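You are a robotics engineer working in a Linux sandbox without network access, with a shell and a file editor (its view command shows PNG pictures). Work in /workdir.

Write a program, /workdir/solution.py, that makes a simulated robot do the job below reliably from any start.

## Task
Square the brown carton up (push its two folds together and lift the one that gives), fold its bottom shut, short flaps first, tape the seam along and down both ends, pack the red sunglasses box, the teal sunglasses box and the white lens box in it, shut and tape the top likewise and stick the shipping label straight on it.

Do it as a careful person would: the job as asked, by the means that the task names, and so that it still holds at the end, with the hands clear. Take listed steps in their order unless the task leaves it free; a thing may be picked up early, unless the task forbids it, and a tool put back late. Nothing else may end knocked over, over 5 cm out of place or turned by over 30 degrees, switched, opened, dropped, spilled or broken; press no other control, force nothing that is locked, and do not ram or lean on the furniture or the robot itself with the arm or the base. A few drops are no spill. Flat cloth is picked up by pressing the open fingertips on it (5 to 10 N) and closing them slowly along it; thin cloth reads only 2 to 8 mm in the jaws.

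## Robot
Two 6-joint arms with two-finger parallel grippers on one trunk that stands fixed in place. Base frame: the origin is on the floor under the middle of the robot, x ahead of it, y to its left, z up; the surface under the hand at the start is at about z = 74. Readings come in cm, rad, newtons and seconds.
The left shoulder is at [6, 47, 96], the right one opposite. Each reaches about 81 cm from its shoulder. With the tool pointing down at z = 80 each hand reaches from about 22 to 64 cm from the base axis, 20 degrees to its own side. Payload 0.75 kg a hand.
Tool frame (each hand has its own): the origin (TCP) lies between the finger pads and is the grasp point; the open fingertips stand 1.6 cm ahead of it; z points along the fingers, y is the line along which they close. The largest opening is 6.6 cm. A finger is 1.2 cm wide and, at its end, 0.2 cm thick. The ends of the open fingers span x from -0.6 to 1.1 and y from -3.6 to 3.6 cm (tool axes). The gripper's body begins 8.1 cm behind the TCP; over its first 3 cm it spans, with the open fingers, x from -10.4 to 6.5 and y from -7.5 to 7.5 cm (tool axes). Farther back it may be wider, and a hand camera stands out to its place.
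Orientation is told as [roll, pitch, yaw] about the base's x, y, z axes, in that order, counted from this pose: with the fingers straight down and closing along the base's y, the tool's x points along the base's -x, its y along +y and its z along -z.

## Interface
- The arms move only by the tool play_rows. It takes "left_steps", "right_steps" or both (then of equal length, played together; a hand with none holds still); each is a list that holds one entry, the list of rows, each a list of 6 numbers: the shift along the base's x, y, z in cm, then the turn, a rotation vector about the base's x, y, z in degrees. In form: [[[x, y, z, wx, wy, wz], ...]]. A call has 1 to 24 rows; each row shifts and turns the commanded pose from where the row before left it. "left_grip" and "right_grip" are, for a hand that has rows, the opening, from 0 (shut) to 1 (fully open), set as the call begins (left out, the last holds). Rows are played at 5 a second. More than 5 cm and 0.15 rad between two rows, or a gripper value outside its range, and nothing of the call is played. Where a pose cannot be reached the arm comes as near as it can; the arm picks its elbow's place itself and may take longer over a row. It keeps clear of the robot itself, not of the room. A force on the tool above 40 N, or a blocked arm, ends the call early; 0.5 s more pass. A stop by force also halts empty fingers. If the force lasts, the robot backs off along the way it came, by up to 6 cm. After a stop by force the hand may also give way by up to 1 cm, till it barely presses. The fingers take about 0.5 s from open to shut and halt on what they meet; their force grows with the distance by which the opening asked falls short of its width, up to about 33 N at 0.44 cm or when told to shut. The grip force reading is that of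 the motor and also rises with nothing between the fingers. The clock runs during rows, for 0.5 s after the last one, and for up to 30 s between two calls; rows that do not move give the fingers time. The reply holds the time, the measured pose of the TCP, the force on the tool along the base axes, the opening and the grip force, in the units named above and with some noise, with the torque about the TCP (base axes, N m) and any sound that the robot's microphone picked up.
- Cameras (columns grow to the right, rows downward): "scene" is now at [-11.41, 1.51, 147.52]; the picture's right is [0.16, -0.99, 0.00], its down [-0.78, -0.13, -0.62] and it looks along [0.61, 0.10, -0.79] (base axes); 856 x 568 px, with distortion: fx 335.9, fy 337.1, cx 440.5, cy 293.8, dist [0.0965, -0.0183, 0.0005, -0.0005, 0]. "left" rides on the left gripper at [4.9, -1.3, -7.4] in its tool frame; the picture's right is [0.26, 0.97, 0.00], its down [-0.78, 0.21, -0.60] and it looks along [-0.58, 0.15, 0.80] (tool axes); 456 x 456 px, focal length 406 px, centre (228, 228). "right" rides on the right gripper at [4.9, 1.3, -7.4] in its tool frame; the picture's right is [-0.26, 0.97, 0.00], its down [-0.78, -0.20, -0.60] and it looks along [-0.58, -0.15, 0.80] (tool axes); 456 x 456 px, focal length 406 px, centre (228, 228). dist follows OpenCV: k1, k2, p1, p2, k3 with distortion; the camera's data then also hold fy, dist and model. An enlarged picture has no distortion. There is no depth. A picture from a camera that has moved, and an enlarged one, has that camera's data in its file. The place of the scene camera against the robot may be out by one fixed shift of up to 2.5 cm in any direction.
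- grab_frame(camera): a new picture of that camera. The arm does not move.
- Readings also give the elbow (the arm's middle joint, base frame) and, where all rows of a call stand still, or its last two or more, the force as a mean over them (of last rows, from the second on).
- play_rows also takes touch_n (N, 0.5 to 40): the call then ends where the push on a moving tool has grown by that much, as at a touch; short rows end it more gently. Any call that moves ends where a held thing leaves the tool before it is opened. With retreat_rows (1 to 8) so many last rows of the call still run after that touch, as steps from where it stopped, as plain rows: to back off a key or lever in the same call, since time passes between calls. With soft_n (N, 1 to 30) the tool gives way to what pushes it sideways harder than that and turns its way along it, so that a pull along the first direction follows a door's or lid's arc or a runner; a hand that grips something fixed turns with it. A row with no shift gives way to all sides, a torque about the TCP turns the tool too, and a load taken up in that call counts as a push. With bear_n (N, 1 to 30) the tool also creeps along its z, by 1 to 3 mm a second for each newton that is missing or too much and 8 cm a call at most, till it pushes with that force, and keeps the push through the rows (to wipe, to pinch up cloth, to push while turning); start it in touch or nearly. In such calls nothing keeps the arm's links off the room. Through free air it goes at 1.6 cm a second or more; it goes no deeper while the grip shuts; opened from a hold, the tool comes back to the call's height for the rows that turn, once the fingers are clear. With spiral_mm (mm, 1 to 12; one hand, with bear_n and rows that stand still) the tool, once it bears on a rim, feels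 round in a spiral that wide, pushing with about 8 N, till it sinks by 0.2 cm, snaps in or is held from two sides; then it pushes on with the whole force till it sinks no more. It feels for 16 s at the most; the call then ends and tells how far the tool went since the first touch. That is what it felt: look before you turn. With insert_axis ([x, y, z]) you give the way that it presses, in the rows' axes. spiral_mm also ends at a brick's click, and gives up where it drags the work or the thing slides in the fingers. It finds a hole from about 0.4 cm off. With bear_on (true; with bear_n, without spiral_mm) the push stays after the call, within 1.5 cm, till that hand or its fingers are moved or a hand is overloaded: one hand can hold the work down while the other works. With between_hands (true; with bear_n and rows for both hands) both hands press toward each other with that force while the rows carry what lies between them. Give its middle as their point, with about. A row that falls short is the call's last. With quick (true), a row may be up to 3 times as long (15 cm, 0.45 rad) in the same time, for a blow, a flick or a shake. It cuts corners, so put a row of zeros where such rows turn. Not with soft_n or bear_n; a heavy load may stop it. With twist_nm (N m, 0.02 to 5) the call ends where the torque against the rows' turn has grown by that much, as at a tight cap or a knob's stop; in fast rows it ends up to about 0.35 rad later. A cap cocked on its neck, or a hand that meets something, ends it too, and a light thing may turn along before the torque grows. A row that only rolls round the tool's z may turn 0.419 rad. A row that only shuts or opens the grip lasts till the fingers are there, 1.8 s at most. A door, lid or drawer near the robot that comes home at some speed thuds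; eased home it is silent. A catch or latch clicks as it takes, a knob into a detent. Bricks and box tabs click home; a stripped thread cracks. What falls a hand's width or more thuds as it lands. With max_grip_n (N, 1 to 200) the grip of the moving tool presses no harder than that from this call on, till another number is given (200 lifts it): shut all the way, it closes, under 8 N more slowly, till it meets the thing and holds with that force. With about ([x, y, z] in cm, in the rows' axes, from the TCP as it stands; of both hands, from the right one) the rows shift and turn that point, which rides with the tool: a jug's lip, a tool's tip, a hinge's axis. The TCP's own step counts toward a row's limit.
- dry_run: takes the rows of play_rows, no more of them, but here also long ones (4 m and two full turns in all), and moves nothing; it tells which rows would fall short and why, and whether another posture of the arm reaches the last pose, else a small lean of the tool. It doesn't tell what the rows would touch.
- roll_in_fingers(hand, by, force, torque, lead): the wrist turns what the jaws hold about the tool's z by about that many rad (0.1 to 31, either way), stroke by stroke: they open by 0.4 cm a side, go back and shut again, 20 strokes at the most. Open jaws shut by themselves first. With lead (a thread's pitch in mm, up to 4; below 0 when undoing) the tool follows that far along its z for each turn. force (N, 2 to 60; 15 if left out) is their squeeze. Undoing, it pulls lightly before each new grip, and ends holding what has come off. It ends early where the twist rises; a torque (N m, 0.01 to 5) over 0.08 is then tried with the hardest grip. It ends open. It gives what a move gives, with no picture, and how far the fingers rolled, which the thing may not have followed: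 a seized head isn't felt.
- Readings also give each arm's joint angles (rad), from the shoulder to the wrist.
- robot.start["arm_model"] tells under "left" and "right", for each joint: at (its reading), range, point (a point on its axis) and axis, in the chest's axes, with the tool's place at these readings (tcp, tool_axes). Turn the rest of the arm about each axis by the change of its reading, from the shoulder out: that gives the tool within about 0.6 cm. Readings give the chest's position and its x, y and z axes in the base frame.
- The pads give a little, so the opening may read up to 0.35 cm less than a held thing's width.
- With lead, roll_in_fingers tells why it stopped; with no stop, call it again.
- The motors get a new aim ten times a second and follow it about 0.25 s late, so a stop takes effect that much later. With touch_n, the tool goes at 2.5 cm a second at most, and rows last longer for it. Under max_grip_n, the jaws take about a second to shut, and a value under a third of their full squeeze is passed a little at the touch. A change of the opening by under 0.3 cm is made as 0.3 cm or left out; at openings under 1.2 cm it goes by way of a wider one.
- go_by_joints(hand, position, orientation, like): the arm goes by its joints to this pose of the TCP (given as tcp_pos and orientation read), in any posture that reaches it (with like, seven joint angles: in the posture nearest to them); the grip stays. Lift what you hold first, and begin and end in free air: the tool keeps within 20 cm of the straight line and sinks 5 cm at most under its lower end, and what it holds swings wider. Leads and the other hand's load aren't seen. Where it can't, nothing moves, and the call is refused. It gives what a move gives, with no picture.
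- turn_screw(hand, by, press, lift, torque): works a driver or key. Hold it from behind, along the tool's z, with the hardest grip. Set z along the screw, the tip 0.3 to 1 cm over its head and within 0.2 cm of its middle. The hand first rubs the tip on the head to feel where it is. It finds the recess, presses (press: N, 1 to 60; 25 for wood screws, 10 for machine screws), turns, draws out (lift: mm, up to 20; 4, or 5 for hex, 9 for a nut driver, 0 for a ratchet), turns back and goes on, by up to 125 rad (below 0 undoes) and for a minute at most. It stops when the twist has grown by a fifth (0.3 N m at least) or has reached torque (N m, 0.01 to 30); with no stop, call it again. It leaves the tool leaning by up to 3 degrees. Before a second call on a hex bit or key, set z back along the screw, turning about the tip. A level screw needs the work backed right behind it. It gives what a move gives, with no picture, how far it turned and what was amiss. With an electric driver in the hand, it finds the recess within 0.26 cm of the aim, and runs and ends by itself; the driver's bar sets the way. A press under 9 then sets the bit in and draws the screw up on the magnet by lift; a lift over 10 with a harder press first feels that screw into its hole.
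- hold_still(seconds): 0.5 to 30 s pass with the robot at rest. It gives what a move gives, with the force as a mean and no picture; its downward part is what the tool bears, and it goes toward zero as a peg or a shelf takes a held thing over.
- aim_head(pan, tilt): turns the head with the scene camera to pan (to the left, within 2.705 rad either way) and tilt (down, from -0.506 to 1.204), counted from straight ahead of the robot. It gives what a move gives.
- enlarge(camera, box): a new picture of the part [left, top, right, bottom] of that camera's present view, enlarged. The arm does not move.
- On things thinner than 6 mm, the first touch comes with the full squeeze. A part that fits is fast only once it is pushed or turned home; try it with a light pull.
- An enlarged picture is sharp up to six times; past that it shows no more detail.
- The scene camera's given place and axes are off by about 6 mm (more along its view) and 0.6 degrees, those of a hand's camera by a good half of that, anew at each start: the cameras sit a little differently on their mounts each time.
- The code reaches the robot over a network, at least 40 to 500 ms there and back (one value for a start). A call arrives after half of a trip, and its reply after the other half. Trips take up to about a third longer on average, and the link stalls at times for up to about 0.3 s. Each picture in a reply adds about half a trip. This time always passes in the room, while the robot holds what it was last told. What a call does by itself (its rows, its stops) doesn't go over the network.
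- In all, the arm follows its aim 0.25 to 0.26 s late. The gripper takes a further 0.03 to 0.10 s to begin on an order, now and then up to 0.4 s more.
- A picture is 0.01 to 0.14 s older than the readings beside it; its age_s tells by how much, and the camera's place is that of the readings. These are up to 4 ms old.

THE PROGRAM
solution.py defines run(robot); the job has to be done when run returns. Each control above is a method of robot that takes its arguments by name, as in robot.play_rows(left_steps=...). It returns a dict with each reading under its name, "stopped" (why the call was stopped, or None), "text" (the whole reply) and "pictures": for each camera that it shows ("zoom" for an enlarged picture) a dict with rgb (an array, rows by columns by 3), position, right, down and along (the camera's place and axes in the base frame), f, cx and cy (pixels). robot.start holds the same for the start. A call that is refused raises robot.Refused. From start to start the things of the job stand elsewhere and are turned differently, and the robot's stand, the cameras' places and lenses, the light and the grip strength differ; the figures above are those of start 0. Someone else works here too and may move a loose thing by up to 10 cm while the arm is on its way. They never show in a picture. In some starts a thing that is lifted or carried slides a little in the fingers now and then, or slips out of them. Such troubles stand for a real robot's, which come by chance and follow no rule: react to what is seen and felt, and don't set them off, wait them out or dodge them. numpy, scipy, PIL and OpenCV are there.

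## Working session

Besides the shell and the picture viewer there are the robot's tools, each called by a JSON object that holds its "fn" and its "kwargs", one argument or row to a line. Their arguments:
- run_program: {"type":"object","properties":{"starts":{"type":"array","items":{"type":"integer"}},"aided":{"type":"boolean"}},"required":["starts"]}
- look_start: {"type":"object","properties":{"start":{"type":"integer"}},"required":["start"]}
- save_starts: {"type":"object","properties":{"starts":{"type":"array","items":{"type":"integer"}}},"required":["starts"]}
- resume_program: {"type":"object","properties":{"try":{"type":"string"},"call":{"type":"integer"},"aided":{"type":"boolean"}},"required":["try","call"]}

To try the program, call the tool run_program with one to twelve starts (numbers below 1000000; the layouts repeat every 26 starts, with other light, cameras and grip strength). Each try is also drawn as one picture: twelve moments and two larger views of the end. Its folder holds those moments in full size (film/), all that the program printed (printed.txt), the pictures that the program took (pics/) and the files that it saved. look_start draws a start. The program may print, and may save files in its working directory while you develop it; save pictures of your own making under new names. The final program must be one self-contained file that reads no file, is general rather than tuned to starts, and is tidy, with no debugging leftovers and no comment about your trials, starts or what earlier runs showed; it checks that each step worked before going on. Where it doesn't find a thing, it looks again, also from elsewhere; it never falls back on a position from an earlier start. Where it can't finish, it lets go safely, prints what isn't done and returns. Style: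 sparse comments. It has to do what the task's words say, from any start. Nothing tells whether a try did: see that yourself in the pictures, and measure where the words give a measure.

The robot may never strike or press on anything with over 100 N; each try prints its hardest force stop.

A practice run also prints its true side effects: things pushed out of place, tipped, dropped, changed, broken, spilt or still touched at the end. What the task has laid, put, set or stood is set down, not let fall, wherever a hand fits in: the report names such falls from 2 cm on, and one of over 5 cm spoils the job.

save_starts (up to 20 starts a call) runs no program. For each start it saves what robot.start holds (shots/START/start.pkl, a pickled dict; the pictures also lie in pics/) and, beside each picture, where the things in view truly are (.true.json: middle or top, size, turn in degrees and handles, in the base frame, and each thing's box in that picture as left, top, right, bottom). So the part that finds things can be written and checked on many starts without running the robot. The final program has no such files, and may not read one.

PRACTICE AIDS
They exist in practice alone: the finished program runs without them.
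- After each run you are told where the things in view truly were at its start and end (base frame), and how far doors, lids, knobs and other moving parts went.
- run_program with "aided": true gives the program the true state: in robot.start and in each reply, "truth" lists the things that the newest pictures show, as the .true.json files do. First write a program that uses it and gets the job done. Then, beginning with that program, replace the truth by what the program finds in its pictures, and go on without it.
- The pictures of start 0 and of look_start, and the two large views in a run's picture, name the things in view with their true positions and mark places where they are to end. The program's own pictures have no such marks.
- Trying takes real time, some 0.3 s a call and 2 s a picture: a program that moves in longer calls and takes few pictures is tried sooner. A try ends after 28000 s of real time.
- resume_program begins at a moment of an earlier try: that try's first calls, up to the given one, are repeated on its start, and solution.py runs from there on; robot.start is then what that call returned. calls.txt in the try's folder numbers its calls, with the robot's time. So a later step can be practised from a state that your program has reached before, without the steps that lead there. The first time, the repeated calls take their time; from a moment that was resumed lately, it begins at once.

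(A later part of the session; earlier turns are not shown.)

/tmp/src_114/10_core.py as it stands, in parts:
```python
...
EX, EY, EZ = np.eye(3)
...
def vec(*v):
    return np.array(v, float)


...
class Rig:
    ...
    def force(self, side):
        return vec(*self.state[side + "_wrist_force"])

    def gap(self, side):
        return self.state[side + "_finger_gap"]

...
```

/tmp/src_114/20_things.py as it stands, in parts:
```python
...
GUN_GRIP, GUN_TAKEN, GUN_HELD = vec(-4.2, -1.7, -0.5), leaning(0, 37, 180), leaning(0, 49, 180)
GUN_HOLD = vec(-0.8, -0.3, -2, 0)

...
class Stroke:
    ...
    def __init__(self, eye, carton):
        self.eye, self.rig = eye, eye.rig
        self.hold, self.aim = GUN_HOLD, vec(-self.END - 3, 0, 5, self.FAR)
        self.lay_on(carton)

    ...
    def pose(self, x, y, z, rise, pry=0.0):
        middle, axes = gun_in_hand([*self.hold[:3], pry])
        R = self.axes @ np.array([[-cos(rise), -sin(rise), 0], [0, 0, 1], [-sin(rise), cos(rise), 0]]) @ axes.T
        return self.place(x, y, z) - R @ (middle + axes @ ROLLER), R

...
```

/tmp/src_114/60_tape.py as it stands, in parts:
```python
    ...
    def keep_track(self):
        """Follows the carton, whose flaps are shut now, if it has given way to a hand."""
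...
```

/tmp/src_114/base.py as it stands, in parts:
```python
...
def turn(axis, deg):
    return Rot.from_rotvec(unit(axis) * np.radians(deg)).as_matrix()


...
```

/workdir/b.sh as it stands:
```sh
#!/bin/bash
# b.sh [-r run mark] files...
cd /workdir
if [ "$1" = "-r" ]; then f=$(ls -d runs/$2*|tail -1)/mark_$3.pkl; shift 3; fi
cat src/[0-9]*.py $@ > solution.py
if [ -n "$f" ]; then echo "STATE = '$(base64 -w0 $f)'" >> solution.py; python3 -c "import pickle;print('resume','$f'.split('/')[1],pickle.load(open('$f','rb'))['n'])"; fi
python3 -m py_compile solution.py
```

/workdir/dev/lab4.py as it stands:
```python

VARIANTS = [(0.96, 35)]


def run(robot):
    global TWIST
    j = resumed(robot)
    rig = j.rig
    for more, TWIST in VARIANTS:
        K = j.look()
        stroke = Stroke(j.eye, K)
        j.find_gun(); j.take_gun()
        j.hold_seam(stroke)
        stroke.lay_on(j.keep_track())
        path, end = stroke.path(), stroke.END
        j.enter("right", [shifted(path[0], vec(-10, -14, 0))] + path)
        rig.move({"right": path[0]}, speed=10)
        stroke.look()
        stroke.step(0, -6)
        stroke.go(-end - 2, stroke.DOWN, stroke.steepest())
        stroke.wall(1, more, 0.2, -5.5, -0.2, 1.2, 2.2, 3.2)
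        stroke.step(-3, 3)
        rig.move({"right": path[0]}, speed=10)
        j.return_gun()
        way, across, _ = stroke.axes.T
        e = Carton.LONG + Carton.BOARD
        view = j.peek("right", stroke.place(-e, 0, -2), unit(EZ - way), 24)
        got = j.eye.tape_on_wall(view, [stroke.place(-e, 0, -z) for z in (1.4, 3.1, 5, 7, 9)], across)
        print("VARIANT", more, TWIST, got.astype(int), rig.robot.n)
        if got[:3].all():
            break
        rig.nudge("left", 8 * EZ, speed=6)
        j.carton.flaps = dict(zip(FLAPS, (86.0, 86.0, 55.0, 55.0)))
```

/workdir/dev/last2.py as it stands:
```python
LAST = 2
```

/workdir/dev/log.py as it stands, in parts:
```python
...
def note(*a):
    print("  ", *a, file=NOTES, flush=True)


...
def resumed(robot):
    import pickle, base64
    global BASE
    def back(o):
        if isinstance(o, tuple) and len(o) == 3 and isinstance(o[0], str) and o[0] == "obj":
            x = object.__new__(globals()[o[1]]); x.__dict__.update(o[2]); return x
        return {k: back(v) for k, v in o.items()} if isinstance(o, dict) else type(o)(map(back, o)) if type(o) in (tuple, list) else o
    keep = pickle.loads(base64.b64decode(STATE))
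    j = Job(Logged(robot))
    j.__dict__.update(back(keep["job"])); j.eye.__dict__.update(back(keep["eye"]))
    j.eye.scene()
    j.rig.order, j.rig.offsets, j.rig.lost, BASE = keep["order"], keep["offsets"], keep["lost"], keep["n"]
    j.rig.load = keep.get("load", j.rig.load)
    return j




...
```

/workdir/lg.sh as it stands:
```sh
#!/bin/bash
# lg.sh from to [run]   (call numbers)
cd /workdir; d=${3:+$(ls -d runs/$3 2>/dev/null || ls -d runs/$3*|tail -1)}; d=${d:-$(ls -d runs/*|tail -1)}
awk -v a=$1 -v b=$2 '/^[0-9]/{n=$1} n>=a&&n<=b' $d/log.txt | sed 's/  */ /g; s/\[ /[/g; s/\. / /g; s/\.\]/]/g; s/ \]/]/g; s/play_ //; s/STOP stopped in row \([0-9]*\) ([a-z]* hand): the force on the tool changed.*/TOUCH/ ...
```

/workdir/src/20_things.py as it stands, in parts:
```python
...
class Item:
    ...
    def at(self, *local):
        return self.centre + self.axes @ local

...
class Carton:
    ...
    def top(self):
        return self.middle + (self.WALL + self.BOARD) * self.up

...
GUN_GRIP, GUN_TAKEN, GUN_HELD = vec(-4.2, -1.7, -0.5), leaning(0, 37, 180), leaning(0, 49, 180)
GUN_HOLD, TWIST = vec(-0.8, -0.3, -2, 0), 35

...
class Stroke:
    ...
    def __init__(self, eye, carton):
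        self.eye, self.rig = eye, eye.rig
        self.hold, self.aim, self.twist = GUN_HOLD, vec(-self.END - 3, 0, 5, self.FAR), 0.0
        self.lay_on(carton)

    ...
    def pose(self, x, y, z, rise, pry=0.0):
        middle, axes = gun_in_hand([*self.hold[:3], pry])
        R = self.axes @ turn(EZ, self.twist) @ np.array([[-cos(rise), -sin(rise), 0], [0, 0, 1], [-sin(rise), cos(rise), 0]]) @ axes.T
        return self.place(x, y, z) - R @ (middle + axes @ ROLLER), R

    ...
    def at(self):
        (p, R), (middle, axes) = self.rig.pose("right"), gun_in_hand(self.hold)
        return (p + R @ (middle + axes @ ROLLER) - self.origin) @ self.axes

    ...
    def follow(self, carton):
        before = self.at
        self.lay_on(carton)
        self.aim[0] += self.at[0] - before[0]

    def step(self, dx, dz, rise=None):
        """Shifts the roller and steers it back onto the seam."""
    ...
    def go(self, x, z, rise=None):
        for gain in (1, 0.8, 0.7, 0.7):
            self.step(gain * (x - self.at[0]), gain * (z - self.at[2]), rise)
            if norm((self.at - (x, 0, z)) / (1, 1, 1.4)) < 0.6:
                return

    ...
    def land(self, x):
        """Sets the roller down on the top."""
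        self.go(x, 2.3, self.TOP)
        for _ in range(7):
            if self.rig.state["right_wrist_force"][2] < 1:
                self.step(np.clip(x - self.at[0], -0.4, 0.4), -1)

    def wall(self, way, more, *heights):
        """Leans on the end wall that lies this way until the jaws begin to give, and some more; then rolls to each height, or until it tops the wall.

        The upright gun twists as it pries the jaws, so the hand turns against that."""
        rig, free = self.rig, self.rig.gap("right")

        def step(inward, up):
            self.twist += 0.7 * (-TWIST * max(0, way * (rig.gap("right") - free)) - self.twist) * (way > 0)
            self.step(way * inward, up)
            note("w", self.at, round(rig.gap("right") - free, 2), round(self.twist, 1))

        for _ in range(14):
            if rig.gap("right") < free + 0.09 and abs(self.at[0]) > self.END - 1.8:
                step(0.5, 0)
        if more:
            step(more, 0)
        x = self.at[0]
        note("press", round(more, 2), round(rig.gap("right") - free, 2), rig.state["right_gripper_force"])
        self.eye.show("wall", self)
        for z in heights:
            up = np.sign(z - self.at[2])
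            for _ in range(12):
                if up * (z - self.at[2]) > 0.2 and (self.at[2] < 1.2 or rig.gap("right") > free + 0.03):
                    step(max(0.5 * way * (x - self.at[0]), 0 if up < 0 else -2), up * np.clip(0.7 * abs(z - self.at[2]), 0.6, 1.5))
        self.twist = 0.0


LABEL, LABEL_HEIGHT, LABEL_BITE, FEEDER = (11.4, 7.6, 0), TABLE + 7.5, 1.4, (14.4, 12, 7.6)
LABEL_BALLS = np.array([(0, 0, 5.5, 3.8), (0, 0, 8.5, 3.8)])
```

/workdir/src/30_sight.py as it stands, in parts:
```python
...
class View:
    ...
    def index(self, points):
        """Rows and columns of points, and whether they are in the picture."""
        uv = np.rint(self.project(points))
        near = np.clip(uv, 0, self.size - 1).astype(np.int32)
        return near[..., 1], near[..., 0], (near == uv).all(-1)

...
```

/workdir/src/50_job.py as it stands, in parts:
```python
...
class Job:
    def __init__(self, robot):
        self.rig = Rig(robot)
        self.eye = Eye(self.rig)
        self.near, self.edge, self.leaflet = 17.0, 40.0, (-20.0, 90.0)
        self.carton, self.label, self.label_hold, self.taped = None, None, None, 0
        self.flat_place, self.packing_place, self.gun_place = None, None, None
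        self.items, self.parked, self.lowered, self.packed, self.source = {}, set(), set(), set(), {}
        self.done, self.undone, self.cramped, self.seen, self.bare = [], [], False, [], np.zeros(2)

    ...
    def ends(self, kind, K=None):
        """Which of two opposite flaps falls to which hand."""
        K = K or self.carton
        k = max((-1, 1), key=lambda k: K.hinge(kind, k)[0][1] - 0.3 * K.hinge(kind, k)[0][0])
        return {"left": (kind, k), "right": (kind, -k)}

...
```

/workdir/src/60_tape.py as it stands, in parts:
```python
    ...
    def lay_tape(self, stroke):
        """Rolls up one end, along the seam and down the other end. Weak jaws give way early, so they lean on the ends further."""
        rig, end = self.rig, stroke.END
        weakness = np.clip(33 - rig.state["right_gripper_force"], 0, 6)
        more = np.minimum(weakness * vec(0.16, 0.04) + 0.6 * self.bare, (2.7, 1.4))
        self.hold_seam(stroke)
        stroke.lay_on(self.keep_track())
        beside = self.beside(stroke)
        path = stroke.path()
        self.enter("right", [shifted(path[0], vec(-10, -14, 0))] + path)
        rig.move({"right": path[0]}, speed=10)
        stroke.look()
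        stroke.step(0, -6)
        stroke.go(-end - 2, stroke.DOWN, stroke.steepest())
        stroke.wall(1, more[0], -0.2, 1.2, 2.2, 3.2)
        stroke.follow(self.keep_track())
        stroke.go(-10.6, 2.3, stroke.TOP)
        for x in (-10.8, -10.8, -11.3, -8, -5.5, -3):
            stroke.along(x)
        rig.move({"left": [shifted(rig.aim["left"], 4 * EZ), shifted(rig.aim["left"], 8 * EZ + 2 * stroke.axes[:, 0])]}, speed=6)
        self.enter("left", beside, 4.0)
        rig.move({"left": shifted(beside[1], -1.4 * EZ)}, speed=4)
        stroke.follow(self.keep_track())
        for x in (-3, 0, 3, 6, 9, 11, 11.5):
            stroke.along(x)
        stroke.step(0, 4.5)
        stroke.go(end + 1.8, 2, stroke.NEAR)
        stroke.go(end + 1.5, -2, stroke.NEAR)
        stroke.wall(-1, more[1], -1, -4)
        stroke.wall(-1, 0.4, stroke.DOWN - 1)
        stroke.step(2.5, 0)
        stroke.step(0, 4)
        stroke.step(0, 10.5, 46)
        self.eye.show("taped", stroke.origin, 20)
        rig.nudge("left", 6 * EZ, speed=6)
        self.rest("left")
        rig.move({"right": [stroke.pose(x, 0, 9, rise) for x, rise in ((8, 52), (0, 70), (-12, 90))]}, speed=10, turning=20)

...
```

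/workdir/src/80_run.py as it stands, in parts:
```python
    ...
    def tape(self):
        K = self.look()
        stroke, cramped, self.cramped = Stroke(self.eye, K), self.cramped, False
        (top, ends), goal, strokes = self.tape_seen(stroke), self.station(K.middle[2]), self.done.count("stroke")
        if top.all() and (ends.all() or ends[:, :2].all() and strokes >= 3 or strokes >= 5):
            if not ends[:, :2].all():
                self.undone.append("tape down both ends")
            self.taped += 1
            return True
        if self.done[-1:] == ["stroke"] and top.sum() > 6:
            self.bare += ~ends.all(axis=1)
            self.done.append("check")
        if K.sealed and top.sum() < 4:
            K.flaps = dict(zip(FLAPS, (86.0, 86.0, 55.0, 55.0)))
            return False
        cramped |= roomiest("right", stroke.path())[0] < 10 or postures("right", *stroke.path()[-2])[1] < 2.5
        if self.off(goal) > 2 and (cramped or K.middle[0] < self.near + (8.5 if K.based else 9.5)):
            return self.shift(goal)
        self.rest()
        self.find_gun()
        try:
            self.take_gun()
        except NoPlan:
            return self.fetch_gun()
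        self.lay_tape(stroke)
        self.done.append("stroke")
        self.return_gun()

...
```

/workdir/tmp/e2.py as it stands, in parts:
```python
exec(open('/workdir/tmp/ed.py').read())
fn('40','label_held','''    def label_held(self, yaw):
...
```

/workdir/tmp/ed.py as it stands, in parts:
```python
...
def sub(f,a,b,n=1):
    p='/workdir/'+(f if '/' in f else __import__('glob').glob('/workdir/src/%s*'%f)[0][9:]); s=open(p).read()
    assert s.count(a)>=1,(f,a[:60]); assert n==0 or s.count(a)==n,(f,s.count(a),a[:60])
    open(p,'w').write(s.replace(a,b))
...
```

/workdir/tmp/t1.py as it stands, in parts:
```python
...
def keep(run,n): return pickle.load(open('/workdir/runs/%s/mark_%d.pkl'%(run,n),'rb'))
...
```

```bash
cd /workdir; grep -E "^ +(w |press|WALL)" runs/116_start104/notes.txt | sed 's/  */ /g' | cut -c1-130 | tail -16; W=100 ./lg.sh 40 53 116_start104; ls runs/116_start104/film
```

```text
 w [-12.67 -0. -7.86] 0.2 -3.6
 press 0.96 0.2 20.1
 WALL 38 aim [-11.51 -0.96 -4.87 114. ] free [-12.67 -0. -7.86] true [-12.67 -0. -7.86] rise 113 axis [0.04 1. 0.03]
 w [-12.65 0.06 -6.51] 0.24 -6.0
 w [-12.57 0.25 -5.44] 0.24 -7.7
 w [-12.56 -0. -3.9 ] 0.24 -8.2
 w [-12.6 -0.11 -2.53] 0.24 -8.3
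 w [-12.57 -0.22 -0.78] 0.24 -8.4
 w [-12.59 -0.15 -0.25] 0.24 -8.4
 w [-12.38 -0.13 0.67] 0.24 -8.4
 w [-12.35 -0.58 0.81] 0.2 -8.4
 w [-13.04 -0.58 0.31] 0.12 -7.4
 w [-13.45 -0.61 0.02] 0.04 -5.2
 w [-13.85 -0.68 -0.58] 0.0 -2.5
 w [-13.3 -0.34 -1.72] 0.0 -0.8
 w [-13.71 -0.59 -2.72] 0.04 -0.2
40 R d[-0.2 -0.2 1.5] tip[54.5 -28.1 103.3] F[4 -3 -8] g2.4 
41 R d[0 0 1.5] tip[54.6 -28.1 104.8] F[3 -2 -8] g2.4 
42 R d[0 -0.1 1.5] tip[54.7 -28.1 106.1] F[4 -2 -6] g2.4 
43 R d[-0 -0.1 1.5] tip[54.7 -28 107.9] F[2 -3 -7] g2.4 
44 R d[-0.1 -0.1 0.7] tip[54.7 -28 108.4] F[2 -3 -7] g2.4 
45 R d[-0 -0.1 0.6] tip[54.6 -28.1 109.2] F[2 -3 -4] g2.4 
46 R d[-0 -0.1 -1.5] tip[54.5 -28.1 109.4] F[9 -2 3] g2.4 
47 R d[-0.1 -0.1 -1.5] tip[54.6 -28.6 109.1] F[11 -5 10] g2.3 
48 R d[-0.1 0.2 -1.5] tip[54.7 -28.8 109] F[14 -8 16] g2.2 
49 R d[-0.2 0.4 -1.5] tip[54.7 -28.9 108.6] F[17 -10 21] g2.2 
50 R d[-0.5 0.4 -1.5] tip[54.3 -28.7 107.4] F[16 -10 20] g2.2 
51 R d[-0.3 0.1 -1.5] tip[54.5 -29 106.5] F[21 -16 28] g2.2 
52 R d[-0.7 -0 -1.5] tip[54.5 -29.4 106.2] F[-4 -0 -4] g2.2 STOP stopped in row 3 (right hand): the 
00_918s.png
01_918s.png
02_919s.png
03_919s.png
04_919s.png
05_923s.png
06_923s.png
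07_974s.png
08_974s.png
09_974s.png
10_1011s.png
11_1011s.png
```

```bash
cd /workdir && python3 - <<'E'
exec(open('/workdir/tmp/ed.py').read())
sub('20','''        self.hold, self.aim, self.twist = GUN_HOLD, vec(-self.END - 3, 0, 5, self.FAR), 0.0
''','''        self.hold, self.aim = GUN_HOLD, vec(-self.END - 3, 0, 5, self.FAR)
''')
sub('20','''self.axes @ turn(EZ, self.twist) @ np.array(''','''self.axes @ np.array(''')
sub('20','''GUN_HOLD, TWIST = vec(-0.8, -0.3, -2, 0), 35''','''GUN_HOLD = vec(-0.8, -0.3, -2, 0)''')
sub('20','''self.rig.state["right_wrist_force"][2] < 1''','''self.rig.force("right")[2] < 1''')
s=open('src/20_things.py').read()
a=s.index("    def wall(self"); b=s.index("LABEL, LABEL_HEIGHT")
s=s[:a]+'''    def wall(self, way, more, *heights, dab=0.0):
        """Leans on the end wall that lies this way until the jaws begin to give, and some more; then rolls to each height, or until it tops the wall.

        A dab downward wedges the roller against the wall, harder than weak jaws can press it."""
        rig, free = self.rig, self.rig.gap("right")
        for _ in range(14):
            if rig.gap("right") < free + 0.09 and abs(self.at[0]) > self.END - 1.8:
                self.step(0.5 * way, 0)
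        if more:
            self.step(more * way, 0)
        x = self.at[0]
        note("press", round(more, 2), round(rig.gap("right") - free, 2), rig.state["right_gripper_force"], dab)
        for z in heights:
            up = np.sign(z - self.at[2])
            for _ in range(12):
                if up * (z - self.at[2]) > 0.2 and (self.at[2] < 1.2 or rig.gap("right") > free + 0.03):
                    inward = max(0.5 * way * (x - self.at[0]), 0 if up < 0 else -2)
                    rise, back = up * np.clip(0.7 * abs(z - self.at[2]), 0.6, 1.5), dab * (-6 < self.at[2] < 1)
                    if back:
                        self.step(0, -back)
                    self.step(way * inward, rise + back)
                    note("w", self.at, round(rig.gap("right") - free, 2))


'''+s[b:]
open('src/20_things.py','w').write(s)
s=open('dev/lab4.py').read()
s=s.replace("VARIANTS = [(0.96, 35)]","VARIANTS = [(0.96, 2.3), (0.96, 3.2)]").replace("stroke.wall(1, more, 0.2, -5.5, -0.2, 1.2, 2.2, 3.2)","stroke.wall(1, more, -0.2, 1.2, 2.2, 3.2, dab=TWIST)")
open('dev/lab4.py','w').write(s)
E
./b.sh -r 114_start104 396 dev/log.py dev/lab4.py
```

```text
resume 114_start104 396
```

{"fn": "resume_program", "kwargs": {
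  "try": "114_start104",
  "call": 396
}}

```text
start 104: the program ran to its end; ended at 1218 s after 138 calls; force stops 0; side effects: parcel back bottom is still touched; parcel front bottom is still touched; picture: runs/117_start104/film.png
truly, at the start (base frame, cm): brown carton middle [41.3, -1.8, 74.2], turned -74.0 degrees; red sunglasses box middle [32.8, 24.5, 76.1], turned -107.0 degrees; brown carton inside top [37.0, -3.0, 82.8], turned -74.0 degrees; teal sunglasses box middle [43.3, 33.3, 76.1], turned 93.0 degrees; white lens box middle [50.0, 18.2, 76.0], turned 160.0 degrees; shipping label middle [62.6, 30.6, 81.5], turned -75.0 degrees; brown carton left bottom flap middle [31.7, -0.9, 74.9], turned to 0.0 degrees (shut 90.0, open 0.0); brown carton front bottom flap middle [32.3, -4.4, 74.2], turned to 0.0 degrees (shut 90.0, open 0.0); brown carton left wall middle [40.3, 1.6, 74.9], turned to 2.0 degrees (shut 90.0, open 0.0); brown carton back bottom flap middle [37.0, -20.7, 75.2], turned to 0.0 degrees (shut 90.0, open 0.0); brown carton left top flap middle [48.9, 4.1, 74.9], turned to 0.0 degrees (shut 90.0, open 0.0); brown carton front top flap middle [50.3, 0.8, 74.2], turned to 0.0 degrees (shut 90.0, open 0.0); brown carton back wall middle [46.0, -18.1, 75.2], turned to 178.0 degrees (shut 90.0, open 0.0); brown carton back top flap middle [55.0, -15.5, 75.2], turned to 0.0 degrees (shut 90.0, open 0.0); label feeder middle [65.1, 31.3, 77.7], turned -75.0 degrees
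truly, at the end (base frame, cm): brown carton middle [30.4, -20.2, 87.6], turned -43.0 degrees; red sunglasses box middle [54.8, 46.5, 76.1], turned -180.0 degrees; brown carton inside top [36.3, -13.9, 92.1], turned -43.0 degrees; teal sunglasses box middle [34.7, 46.7, 76.1], turned 180.0 degrees; white lens box middle [30.4, 36.2, 76.0], turned -165.0 degrees; shipping label middle [62.6, 30.6, 81.5], turned -75.0 degrees; brown carton left bottom flap middle [30.6, -8.6, 92.3], turned to 90.0 degrees (shut 90.0, open 0.0); brown carton left wall middle [27.5, -5.6, 87.6], turned to 89.4 degrees (shut 90.0, open 0.0); brown carton front bottom flap middle [33.4, -17.1, 92.7], turned to 90.3 degrees (shut 90.0, open 0.0); brown carton back bottom flap middle [39.4, -10.8, 92.7], turned to 90.3 degrees (shut 90.0, open 0.0); brown carton back wall middle [42.4, -7.6, 87.6], turned to 90.6 degrees (shut 90.0, open 0.0); brown carton right bottom flap middle [42.2, -19.3, 92.3], turned to 90.0 degrees (shut 90.0, open 0.0); brown carton left top flap middle [27.4, -5.6, 78.7], turned to -1.2 degrees (shut 90.0, open 0.0); brown carton right wall middle [45.4, -22.2, 87.6], turned to 89.4 degrees (shut 90.0, open 0.0); brown carton front top flap middle [30.5, -20.2, 78.3], turned to 1.7 degrees (shut 90.0, open 0.0); brown carton back top flap middle [42.4, -7.6, 78.3], turned to -0.1 degrees (shut 90.0, open 0.0)
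truly, parts that move: brown carton left bottom flap turns from 90 (shut) to 0 (open) degrees: 0 at the start, 0 to 90 on the way, 90 at the end; brown carton front bottom flap turns from 90 (shut) to 0 (open) degrees: 0 at the start, 0 to 90.3 on the way, 90.3 at the end; brown carton left wall turns from 90 (shut) to 0 (open) degrees: 2 at the start, 2 to 89.8 on the way, 89.4 at the end; brown carton back bottom flap turns from 90 (shut) to 0 (open) degrees: 0 at the start, 0 to 90.3 on the way, 90.3 at the end; brown carton left top flap turns from 90 (shut) to 0 (open) degrees: 0 at the start, -1.3 to 0 on the way, -1.2 at the end; brown carton front top flap turns from 90 (shut) to 0 (open) degrees: 0 at the start, 0 to 2.2 on the way, 1.7 at the end; brown carton back wall turns from 90 (shut) to 0 (open) degrees: 178 at the start, 90.2 to 178 on the way, 90.6 at the end; brown carton back top flap turns from 90 (shut) to 0 (open) degrees: 0 at the start, -0.1 to 2 on the way, -0.1 at the end
VARIANT 0.96 2.3 [0 0 0 0 0] 71
VARIANT 0.96 3.2 [1 1 1 0 0] 138
```

```bash
cd /workdir; grep -E "^ +(w |press|WALL)" runs/117_start104/notes.txt | sed 's/  */ /g' | cut -c1-130 | paste - - -; W=100 ./lg.sh 38 56 117_start104;  echo; W=100 ./lg.sh 105 126 117_start104
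```

```text
 press 0.96 0.2 19.8 2.3	 w [-12.11 0.26 -5.58] 0.24	 w [-11.84 -0.09 -3.74] 0.24
 w [-11.87 -0.13 -2.01] 0.24	 w [-11.91 -0.11 -0.53] 0.24	 w [-11.96 -0.12 0.52] 0.24
 w [-11.77 -0.16 1.63] 0.12	 w [-11.89 -0.12 2.52] 0.08	 w [-12.27 -0.06 3.43] 0.08
 press 0.96 0.24 20.2 3.2	 w [-11.81 0.29 -7.25] 0.28	 w [-11.77 0.05 -5.54] 0.28
 w [-11.75 0.02 -4.08] 0.28	 w [-11.79 -0.04 -2.21] 0.28	 w [-11.79 -0.11 -0.38] 0.28
 w [-11.79 -0.06 0.94] 0.28	 w [-11.26 -0.16 2.08] 0.0	
38 R d[-0.3 0.4 -0] tip[57.3 -28.6 101.9] F[6 -0 -4] g2.2 
39 R d[-0.3 0.4 -0] tip[57.1 -28.4 101.8] F[7 -0 -4] g2.2 
40 R d[-0.4 0.4 -0] tip[56.9 -28.3 102] F[7 -2 -3] g2.2 
41 R d[-0.4 0.3 -0] tip[56.6 -28.1 101.9] F[8 -2 -3] g2.2 
42 R d[-0.4 0.3 -0] tip[56.3 -27.8 102.1] F[8 -2 -4] g2.2 
43 R d[-0.4 0.3 -0] tip[55.9 -27.5 102.1] F[9 -3 -3] g2.3 
44 R d[-0.4 0.3 -0] tip[55.6 -27.2 102.1] F[8 -3 -3] g2.3 
45 R d[-0.7 0.7 -0] tip[55.1 -26.9 102.2] F[10 -3 -3] g2.4 
46 R d[-0 0 1.5] tip[54.9 -26.7 103] F[3 -3 -6] g2.4 
47 R d[0.1 0.1 -2.3] tip[54.8 -26.5 101.8] F[6 -4 -2] g2.4 
48 R d[0.1 -0.1 3.8] tip[55 -26.4 104.8] F[2 -4 -7] g2.4 
49 R d[-0 -0 -2.3] tip[54.9 -26.4 103.2] F[7 -2 -3] g2.4 
50 R d[0.1 -0.2 3.8] tip[55 -26.4 106.5] F[1 -2 -7] g2.4 
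51 R d[-0 -0.1 -2.3] tip[54.9 -26.5 104.8] F[7 -1 -3] g2.4 
52 R d[0.1 -0.2 3.6] tip[55 -26.5 107.9] F[1 -2 -6] g2.4 
53 R d[-0 -0.1 -2.3] tip[55 -26.6 106] F[6 -1 -2] g2.4 
54 R d[0.2 -0.2 2.9] tip[55 -26.6 109] F[-2 -2 -7] g2.4 
55 R d[-0 -0.1 -2.3] tip[55 -26.7 106.9] F[5 -1 -2] g2.4 
56 R d[0.1 -0.2 2.9] tip[54.9 -26.7 110] F[-4 -0 -6] g2.3 

105 R d[-0.4 0.3 -0] tip[56.6 -28.9 101] F[4 0 -4] g2.2 
106 R d[-0.3 0.4 -0] tip[56.3 -28.5 100.4] F[5 0 -3] g2.2 
107 R d[-0.3 0.4 -0] tip[56.2 -28.5 100.2] F[8 -0 -4] g2.2 
108 R d[-0.3 0.4 -0] tip[55.9 -28.2 100.2] F[8 -2 -3] g2.2 
109 R d[-0.4 0.4 -0] tip[55.7 -27.9 100.3] F[8 -2 -4] g2.2 
110 R d[-0.4 0.3 -0] tip[55.4 -27.7 100.3] F[9 -2 -3] g2.2 
111 R d[-0.4 0.3 -0] tip[55.1 -27.4 100.4] F[8 -2 -3] g2.3 
112 R d[-0.4 0.4 -0] tip[54.8 -27.2 100.4] F[9 -3 -4] g2.3 
113 R d[-0.7 0.7 -0] tip[54.3 -26.7 100.4] F[11 -4 -4] g2.4 
114 R d[-0 0 1.5] tip[54 -26.6 101.2] F[4 -3 -7] g2.5 
115 R d[0.2 0 1.5] tip[54.2 -26.5 102.8] F[3 -3 -6] g2.5 
116 R d[0.1 0 -3.2] tip[54.1 -26.4 100.9] F[8 -3 -2] g2.5 
117 R d[0 -0.2 4.7] tip[54.2 -26.4 104.3] F[3 -4 -6] g2.5 
118 R d[0 0 -3.2] tip[54.2 -26.4 102.3] F[6 -3 -3] g2.5 
119 R d[0 -0.2 4.7] tip[54.3 -26.5 106.1] F[2 -2 -6] g2.5 
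120 R d[0 -0 -3.2] tip[54.2 -26.5 103.6] F[7 -2 -3] g2.5 
121 R d[0.1 -0.1 4.6] tip[54.3 -26.4 108] F[0 -3 -6] g2.5 
122 R d[-0 -0 -3.2] tip[54.3 -26.5 105.2] F[7 -1 -2] g2.5 
123 R d[0 -0.2 4.3] tip[54.2 -26.5 109.3] F[-1 -2 -5] g2.5 
124 R d[0 -0 -3.2] tip[54.3 -26.6 106.3] F[6 -1 -2] g2.5 
125 R d[0.1 -0.1 3.8] tip[54 -26.4 110.2] F[-4 0 -7] g2.2 
126 R d[2.1 -2.1 3] tip[55.9 -28.3 113.9] F[-7 0 -8] g2.2 
```

```bash
cd /workdir && python3 - <<'E'
s=open('src/20_things.py').read()
a=s.index("    def wall(self"); b=s.index("LABEL, LABEL_HEIGHT")
s=s[:a]+'''    def lean(self, way, give):
        """Leans on the end wall that lies this way until the jaws give so much."""
        free = self.rig.gap("right")
        for _ in range(14):
            if self.rig.gap("right") < free + give and abs(self.at[0]) > self.END - 1.8:
                self.step(0.5 * way, 0)
        note("press", give, round(self.rig.gap("right") - free, 2), self.rig.state["right_gripper_force"], self.at)

    def climb(self, slant):
        """Rolls up the far end and over its edge. The jaws press hardest while they give, so the hand leans ever more."""
        free = self.rig.gap("right")
        self.lean(1, 0.06)
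        x = self.at[0]
        for _ in range(20):
            z = self.at[2]
            if z > 3 or z > 1.2 and self.rig.gap("right") < free + 0.03:
                return
            up = np.clip(-0.7 * z, 0.7, 1.2)
            self.step(slant * up if -7.5 < z < 0.8 else 0.5 * (x - self.at[0]) * (z < 0), up)
            note("w", self.at, round(self.rig.gap("right") - free, 2))

    def wall(self, way, more, *heights):
        """Leans on the end wall that lies this way until the jaws begin to give, and some more; then rolls to each height, or until it tops the wall."""
        rig, free = self.rig, self.rig.gap("right")
        self.lean(way, 0.09)
        if more:
            self.step(more * way, 0)
        x = self.at[0]
        for z in heights:
            up = np.sign(z - self.at[2])
            for _ in range(12):
                if up * (z - self.at[2]) > 0.2 and (self.at[2] < 1.2 or rig.gap("right") > free + 0.03):
                    inward = max(0.5 * way * (x - self.at[0]), 0 if up < 0 else -2)
                    self.step(way * inward, up * np.clip(0.7 * abs(z - self.at[2]), 0.6, 1.5))


'''+s[b:]
open('src/20_things.py','w').write(s)
s=open('dev/lab4.py').read()
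s=s.replace("VARIANTS = [(0.96, 2.3), (0.96, 3.2)]","VARIANTS = [(0.25, 0), (0.4, 0)]").replace("stroke.wall(1, more, -0.2, 1.2, 2.2, 3.2, dab=TWIST)","stroke.climb(more)")
open('dev/lab4.py','w').write(s)
E
./b.sh -r 114_start104 396 dev/log.py dev/lab4.py
```

```text
resume 114_start104 396
```

{"fn": "resume_program", "kwargs": {
  "try": "114_start104",
  "call": 396
}}

```text
start 104: the program ran to its end; ended at 1045 s after 59 calls; force stops 0; side effects: parcel back bottom is still touched; parcel front bottom is still touched; picture: runs/118_start104/film.png
truly, at the start (base frame, cm): brown carton middle [41.3, -1.8, 74.2], turned -74.0 degrees; red sunglasses box middle [32.8, 24.5, 76.1], turned -107.0 degrees; brown carton inside top [37.0, -3.0, 82.8], turned -74.0 degrees; teal sunglasses box middle [43.3, 33.3, 76.1], turned 93.0 degrees; white lens box middle [50.0, 18.2, 76.0], turned 160.0 degrees; shipping label middle [62.6, 30.6, 81.5], turned -75.0 degrees; brown carton left bottom flap middle [31.7, -0.9, 74.9], turned to 0.0 degrees (shut 90.0, open 0.0); brown carton front bottom flap middle [32.3, -4.4, 74.2], turned to 0.0 degrees (shut 90.0, open 0.0); brown carton left wall middle [40.3, 1.6, 74.9], turned to 2.0 degrees (shut 90.0, open 0.0); brown carton back bottom flap middle [37.0, -20.7, 75.2], turned to 0.0 degrees (shut 90.0, open 0.0); brown carton left top flap middle [48.9, 4.1, 74.9], turned to 0.0 degrees (shut 90.0, open 0.0); brown carton front top flap middle [50.3, 0.8, 74.2], turned to 0.0 degrees (shut 90.0, open 0.0); brown carton back wall middle [46.0, -18.1, 75.2], turned to 178.0 degrees (shut 90.0, open 0.0); brown carton back top flap middle [55.0, -15.5, 75.2], turned to 0.0 degrees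 (shut 90.0, open 0.0); label feeder middle [65.1, 31.3, 77.7], turned -75.0 degrees
truly, at the end (base frame, cm): brown carton middle [30.8, -20.3, 87.6], turned -42.0 degrees; red sunglasses box middle [54.8, 46.5, 76.1], turned -180.0 degrees; brown carton inside top [36.6, -13.9, 92.1], turned -42.0 degrees; teal sunglasses box middle [34.7, 46.7, 76.1], turned 180.0 degrees; white lens box middle [30.4, 36.2, 76.0], turned -165.0 degrees; shipping label middle [62.6, 30.6, 81.5], turned -75.0 degrees; brown carton left bottom flap middle [30.8, -8.7, 92.3], turned to 90.0 degrees (shut 90.0, open 0.0); brown carton left wall middle [27.7, -5.8, 87.6], turned to 89.5 degrees (shut 90.0, open 0.0); brown carton front bottom flap middle [33.7, -17.2, 92.7], turned to 90.3 degrees (shut 90.0, open 0.0); brown carton back bottom flap middle [39.7, -10.8, 92.7], turned to 90.3 degrees (shut 90.0, open 0.0); brown carton back wall middle [42.6, -7.6, 87.6], turned to 90.5 degrees (shut 90.0, open 0.0); brown carton right bottom flap middle [42.5, -19.2, 92.3], turned to 90.0 degrees (shut 90.0, open 0.0); brown carton left top flap middle [27.6, -5.7, 78.7], turned to -1.2 degrees (shut 90.0, open 0.0); brown carton right wall middle [45.7, -22.1, 87.6], turned to 89.5 degrees (shut 90.0, open 0.0); brown carton front top flap middle [30.9, -20.2, 78.3], turned to 2.1 degrees (shut 90.0, open 0.0); brown carton back top flap middle [42.6, -7.6, 78.3], turned to 0.1 degrees (shut 90.0, open 0.0)
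truly, parts that move: brown carton left bottom flap turns from 90 (shut) to 0 (open) degrees: 0 at the start, 0 to 90 on the way, 90 at the end; brown carton front bottom flap turns from 90 (shut) to 0 (open) degrees: 0 at the start, 0 to 90.3 on the way, 90.3 at the end; brown carton left wall turns from 90 (shut) to 0 (open) degrees: 2 at the start, 2 to 89.9 on the way, 89.5 at the end; brown carton back bottom flap turns from 90 (shut) to 0 (open) degrees: 0 at the start, 0 to 90.3 on the way, 90.3 at the end; brown carton left top flap turns from 90 (shut) to 0 (open) degrees: 0 at the start, -1.3 to 0 on the way, -1.2 at the end; brown carton front top flap turns from 90 (shut) to 0 (open) degrees: 0 at the start, 0 to 2.3 on the way, 2.1 at the end; brown carton back wall turns from 90 (shut) to 0 (open) degrees: 178 at the start, 90.1 to 178 on the way, 90.5 at the end; brown carton back top flap turns from 90 (shut) to 0 (open) degrees: 0 at the start, 0 to 2 on the way, 0.1 at the end
VARIANT 0.25 0 [1 1 1 0 0] 59
```

```bash
cd /workdir; grep -E "^ +(w |press|WALL)" runs/118_start104/notes.txt | sed 's/  */ /g' | cut -c1-130 | paste - - -
```

```text
 press 0.06 0.08 19.8 [-13.12 -0.07 -8. ]	 w [-12.86 0.33 -7.45] 0.08	 w [-12.71 0.06 -6.25] 0.12
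 w [-12.52 -0.03 -4.94] 0.12	 w [-12.54 0.01 -3.95] 0.12	 w [-12.46 0.01 -2.77] 0.12
 w [-12.32 -0.15 -1.62] 0.2	 w [-12.12 -0.07 -0.41] 0.2	 w [-12.04 -0.02 0.12] 0.24
 w [-11.81 -0.08 1.11] 0.24	 w [-10.17 -0.39 2.81] 0.0	
```

```bash
cd /workdir && python3 - <<'E'
exec(open('/workdir/tmp/ed.py').read())
s=open('src/20_things.py').read()
a=s.index("    def wall(self"); b=s.index("LABEL, LABEL_HEIGHT")
s=s[:a]+'''    def wall(self, more, *heights):
        """Leans on the near end until the jaws begin to give, and some more; then rolls to each height."""
        self.lean(-1, 0.09)
        self.step(-more, 0)
        x = self.at[0]
        for z in heights:
            up = np.sign(z - self.at[2])
            for _ in range(12):
                if up * (z - self.at[2]) > 0.2:
                    self.step(min(0.5 * (x - self.at[0]), 0 if up < 0 else 2), up * np.clip(0.7 * abs(z - self.at[2]), 0.6, 1.5))


'''+s[b:]
open('src/20_things.py','w').write(s)
sub('60','''"""Rolls up one end, along the seam and down the other end. Weak jaws give way early, so they lean on the ends further."""
        rig, end = self.rig, stroke.END
        weakness = np.clip(33 - rig.state["right_gripper_force"], 0, 6)
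        more = np.minimum(weakness * vec(0.16, 0.04) + 0.6 * self.bare, (2.7, 1.4))
''','''"""Rolls up one end, along the seam and down the other end. Where tape hasn't stuck before, it leans harder or begins farther out."""
        rig, end = self.rig, stroke.END
        slant, more, outward = np.minimum(vec(0.25, 0.2, 0) + vec(0.07, 0.6, 0.6) * self.bare, (0.4, 1.4, 1.3))
''')
sub('60','''        stroke.wall(1, more[0], -0.2, 1.2, 2.2, 3.2)
        stroke.follow(self.keep_track())
        stroke.go(-10.6, 2.3, stroke.TOP)
        for x in (-10.8, -10.8, -11.3, -8, -5.5, -3):
''','''        stroke.climb(slant)
        stroke.follow(self.keep_track())
        stroke.land(-10.7 - outward)
        for x in (-10.8 - outward, -11.4 - outward, -8, -5.5, -3):
''')
sub('60','''        stroke.wall(-1, more[1], -1, -4)
        stroke.wall(-1, 0.4, stroke.DOWN - 1)
''','''        stroke.wall(more, -1, -4)
        stroke.wall(0.4, stroke.DOWN - 1)
''')
sub('50','''[], [], False, [], np.zeros(2)''','''[], [], False, [], np.zeros(3)''')
sub('80','''        if top.all() and (ends.all() or ends[:, :2].all() and strokes >= 3 or strokes >= 5):
            if not ends[:, :2].all():
                self.undone.append("tape down both ends")
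''','''        whole = top.all() and ends[:, :2].all()
        if whole and (ends.all() or strokes >= 3) or top.sum() > 9 and strokes >= 6:
            if not whole:
                self.undone.append("tape a seam from end to end")
''')
sub('80','''            self.bare += ~ends.all(axis=1)''','''            self.bare += ~np.r_[ends.all(axis=1), top[0]]''')
s=open('dev/log.py').read()
s=s.replace("    j.rig.load = keep.get(\"load\", j.rig.load)\n","    j.rig.load = keep.get(\"load\", j.rig.load); j.bare = np.resize(j.bare, 3)\n")
open('dev/log.py','w').write(s)
E
python3 - <<'E'
import glob,re,collections
c=collections.Counter(); F=[]
for d in sorted(glob.glob('/workdir/runs/11[034]_*')):
    L=[l.strip() for l in open(d+'/notes.txt')]; before=None; n=0
    for l in L:
        if l.startswith('tape ['):
            t=[x.replace(' ','') for x in re.findall(r'\[([^\]]*)\]',l)]
            if before and before[0]=='0'*12 and t[0].count('1')>6: c[(t[0],t[2])]+=1
            before=t
print(c)
E
echo "LAST = 4" > dev/last2.py; ./b.sh -r 114_start104 396 dev/log.py dev/last2.py
```

```text
Counter({('111111111111', '111'): 49, ('111111111111', '011'): 1, ('111111111111', '110'): 1, ('111111111111', '000'): 1, ('011111111111', '110'): 1, ('001111111111', '111'): 1, ('011111111111', '111'): 1, ('111111111110', '111'): 1})
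resume 114_start104 396
```

{"fn": "resume_program", "kwargs": {
  "try": "114_start104",
  "call": 396
}}

```text
start 104: the program ran to its end; ended at 1177 s after 148 calls; force stops 0; side effects: none; picture: runs/119_start104/film.png
truly, at the start (base frame, cm): brown carton middle [41.3, -1.8, 74.2], turned -74.0 degrees; red sunglasses box middle [32.8, 24.5, 76.1], turned -107.0 degrees; brown carton inside top [37.0, -3.0, 82.8], turned -74.0 degrees; teal sunglasses box middle [43.3, 33.3, 76.1], turned 93.0 degrees; white lens box middle [50.0, 18.2, 76.0], turned 160.0 degrees; shipping label middle [62.6, 30.6, 81.5], turned -75.0 degrees; brown carton left bottom flap middle [31.7, -0.9, 74.9], turned to 0.0 degrees (shut 90.0, open 0.0); brown carton front bottom flap middle [32.3, -4.4, 74.2], turned to 0.0 degrees (shut 90.0, open 0.0); brown carton left wall middle [40.3, 1.6, 74.9], turned to 2.0 degrees (shut 90.0, open 0.0); brown carton back bottom flap middle [37.0, -20.7, 75.2], turned to 0.0 degrees (shut 90.0, open 0.0); brown carton left top flap middle [48.9, 4.1, 74.9], turned to 0.0 degrees (shut 90.0, open 0.0); brown carton front top flap middle [50.3, 0.8, 74.2], turned to 0.0 degrees (shut 90.0, open 0.0); brown carton back wall middle [46.0, -18.1, 75.2], turned to 178.0 degrees (shut 90.0, open 0.0); brown carton back top flap middle [55.0, -15.5, 75.2], turned to 0.0 degrees (shut 90.0, open 0.0); label feeder middle [65.1, 31.3, 77.7], turned -75.0 degrees
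truly, at the end (base frame, cm): brown carton middle [30.9, -20.4, 87.6], turned -41.0 degrees; red sunglasses box middle [54.8, 46.5, 76.1], turned -180.0 degrees; brown carton inside top [36.6, -13.9, 92.1], turned -41.0 degrees; teal sunglasses box middle [34.7, 46.7, 76.1], turned 180.0 degrees; white lens box middle [30.4, 36.2, 76.0], turned -165.0 degrees; shipping label middle [62.6, 30.6, 81.5], turned -75.0 degrees; brown carton front bottom flap middle [33.7, -17.2, 92.7], turned to 90.1 degrees (shut 90.0, open 0.0); brown carton right bottom flap middle [42.6, -19.1, 92.3], turned to 90.0 degrees (shut 90.0, open 0.0); brown carton right wall middle [45.8, -22.0, 87.6], turned to 89.5 degrees (shut 90.0, open 0.0); red tape gun middle [46.6, -37.4, 76.9], turned -9.0 degrees; brown carton front top flap middle [30.9, -20.4, 78.3], turned to 1.0 degrees (shut 90.0, open 0.0)
truly, parts that move: brown carton left bottom flap turns from 90 (shut) to 0 (open) degrees: 0 at the start, 0 to 90 on the way, 90 at the end; brown carton front bottom flap turns from 90 (shut) to 0 (open) degrees: 0 at the start, 0 to 90.3 on the way, 90.1 at the end; brown carton left wall turns from 90 (shut) to 0 (open) degrees: 2 at the start, 2 to 89.9 on the way, 89.5 at the end; brown carton back bottom flap turns from 90 (shut) to 0 (open) degrees: 0 at the start, 0 to 90.3 on the way, 90.3 at the end; brown carton left top flap turns from 90 (shut) to 0 (open) degrees: 0 at the start, -1.3 to 0 on the way, -1.2 at the end; brown carton front top flap turns from 90 (shut) to 0 (open) degrees: 0 at the start, 0 to 5 on the way, 1 at the end; brown carton back wall turns from 90 (shut) to 0 (open) degrees: 178 at the start, 90.1 to 178 on the way, 90.5 at the end; brown carton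 back top flap turns from 90 (shut) to 0 (open) degrees: 0 at the start, -2.9 to 2 on the way, 0.2 at the end
UNDONE [] cpu 13
```

```bash
cd /workdir; grep -E "^ +(w |press|tape|TROUBLE)" runs/119_start104/notes.txt | sed 's/  */ /g' | cut -c1-130 | paste - - -; W=100 ./lg.sh 45 75 119_start104 | grep -v enlar
```

```text
 tape [0 0 0 0 0 0 0 0 0 0 0 0] [0 0 0] [0 0 0]	 press 0.06 0.08 20.3 [-13.16 0.03 -7.19]	 w [-12.77 0.22 -6.75] 0.12
 w [-12.52 0.06 -5.57] 0.12	 w [-12.47 0.03 -4.4 ] 0.12	 w [-12.45 -0. -3.28] 0.16
 w [-12.32 -0.09 -2.22] 0.16	 w [-12.12 -0.13 -1.01] 0.2	 w [-11.99 -0.05 -0.23] 0.24
 w [-11.67 -0.19 0.64] 0.28	 w [-10.85 -0.32 1.95] 0.28	 w [-10.01 -0.14 2.69] 0.04
 w [-9.88 -0.16 3.55] 0.04	 press 0.09 0.16 20.3 [11.92 0.03 -1.39]	 press 0.09 0.0 19.4 [11.56 0.01 -3.87]
 tape [1 1 1 1 1 1 1 1 1 1 1 1] [1 1 1] [1 1 1]		
45 R d[-0.2 0.2 1.2] tip[55.4 -26.6 104.9] F[3 -4 -7] g2.3 
46 R d[-0.2 0.2 1.2] tip[55.2 -26.4 106] F[5 -3 -7] g2.3 
47 R d[-0.3 0.2 1.2] tip[55.1 -26.2 107.3] F[4 -3 -7] g2.4 
48 R d[-0.2 0.1 0.7] tip[54.9 -26.2 108] F[4 -4 -7] g2.4 
49 R d[-0.2 0.1 0.7] tip[54.8 -25.9 108.8] F[5 -4 -7] g2.5 
50 R d[-0.2 0 0.7] tip[54.4 -25.6 110] F[2 -2 -4] g2.5 
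51 R d[-0.1 -0.1 0.7] tip[53.9 -25.2 110.5] F[-0 0 -6] g2.2 
52 R d[-0.1 -0.1 0.7] tip[53.8 -25.1 111.4] F[-1 -0 -6] g2.2 
54 R d[-7.5 6.6 1.9] tip[46.8 -18.5 113.9] F[5 3 -3] g2.2 
56 R d[0.1 -0.5 0.6] tip[46.8 -18.9 114.4] F[3 1 -5] g2.2 
58 R d[-0.2 0.2 -1] tip[46.8 -18.8 113.5] F[4 3 -2] g2.2 
59 R d[0.2 -0 -1] tip[46.8 -18.8 112.6] F[3 3 -1] g2.2 
60 R d[0.1 0 -1] tip[46.7 -18.9 112.6] F[4 3 2] g2.2 
61 R d[-0 -0.1 -0.9] tip[46.6 -19.1 112.6] F[3 0 6] g2.2 
63 R d[-0 -0.7 0] tip[46.4 -19.5 112.6] F[3 2 6] g2.2 
65 R d[-2.1 1.8 -0.1] tip[44.7 -18.2 112.7] F[4 2 6] g2.2 
67 R d[-2.6 2.5 0] tip[42.1 -15.6 112.6] F[2 1 7] g2.2 
69 R d[-1.8 1.6 0] tip[40.3 -14.1 112.6] F[3 1 7] g2.2 
71 L d[-1.4 1.4 8] tip[29.7 -7.7 96.2] F[1 -3 0] g3.0 
72 {left_grip: 0.61} L d[0 -0 0] tip[29.7 -7.7 96.3] F[2 -4 0] g4.0 
73 L d[1.9 4.6 2.3] tip[31 -3.5 98.9] F[3 -5 1] g4.0 
74 L d[0.2 3.9 7.7] tip[31.1 -0.2 107.1] F[2 -4 1] g4.0 
75 L d[7.7 -7.3 -9.8] tip[38.3 -6.9 98.6] F[-4 5 -1] g4.0 
```

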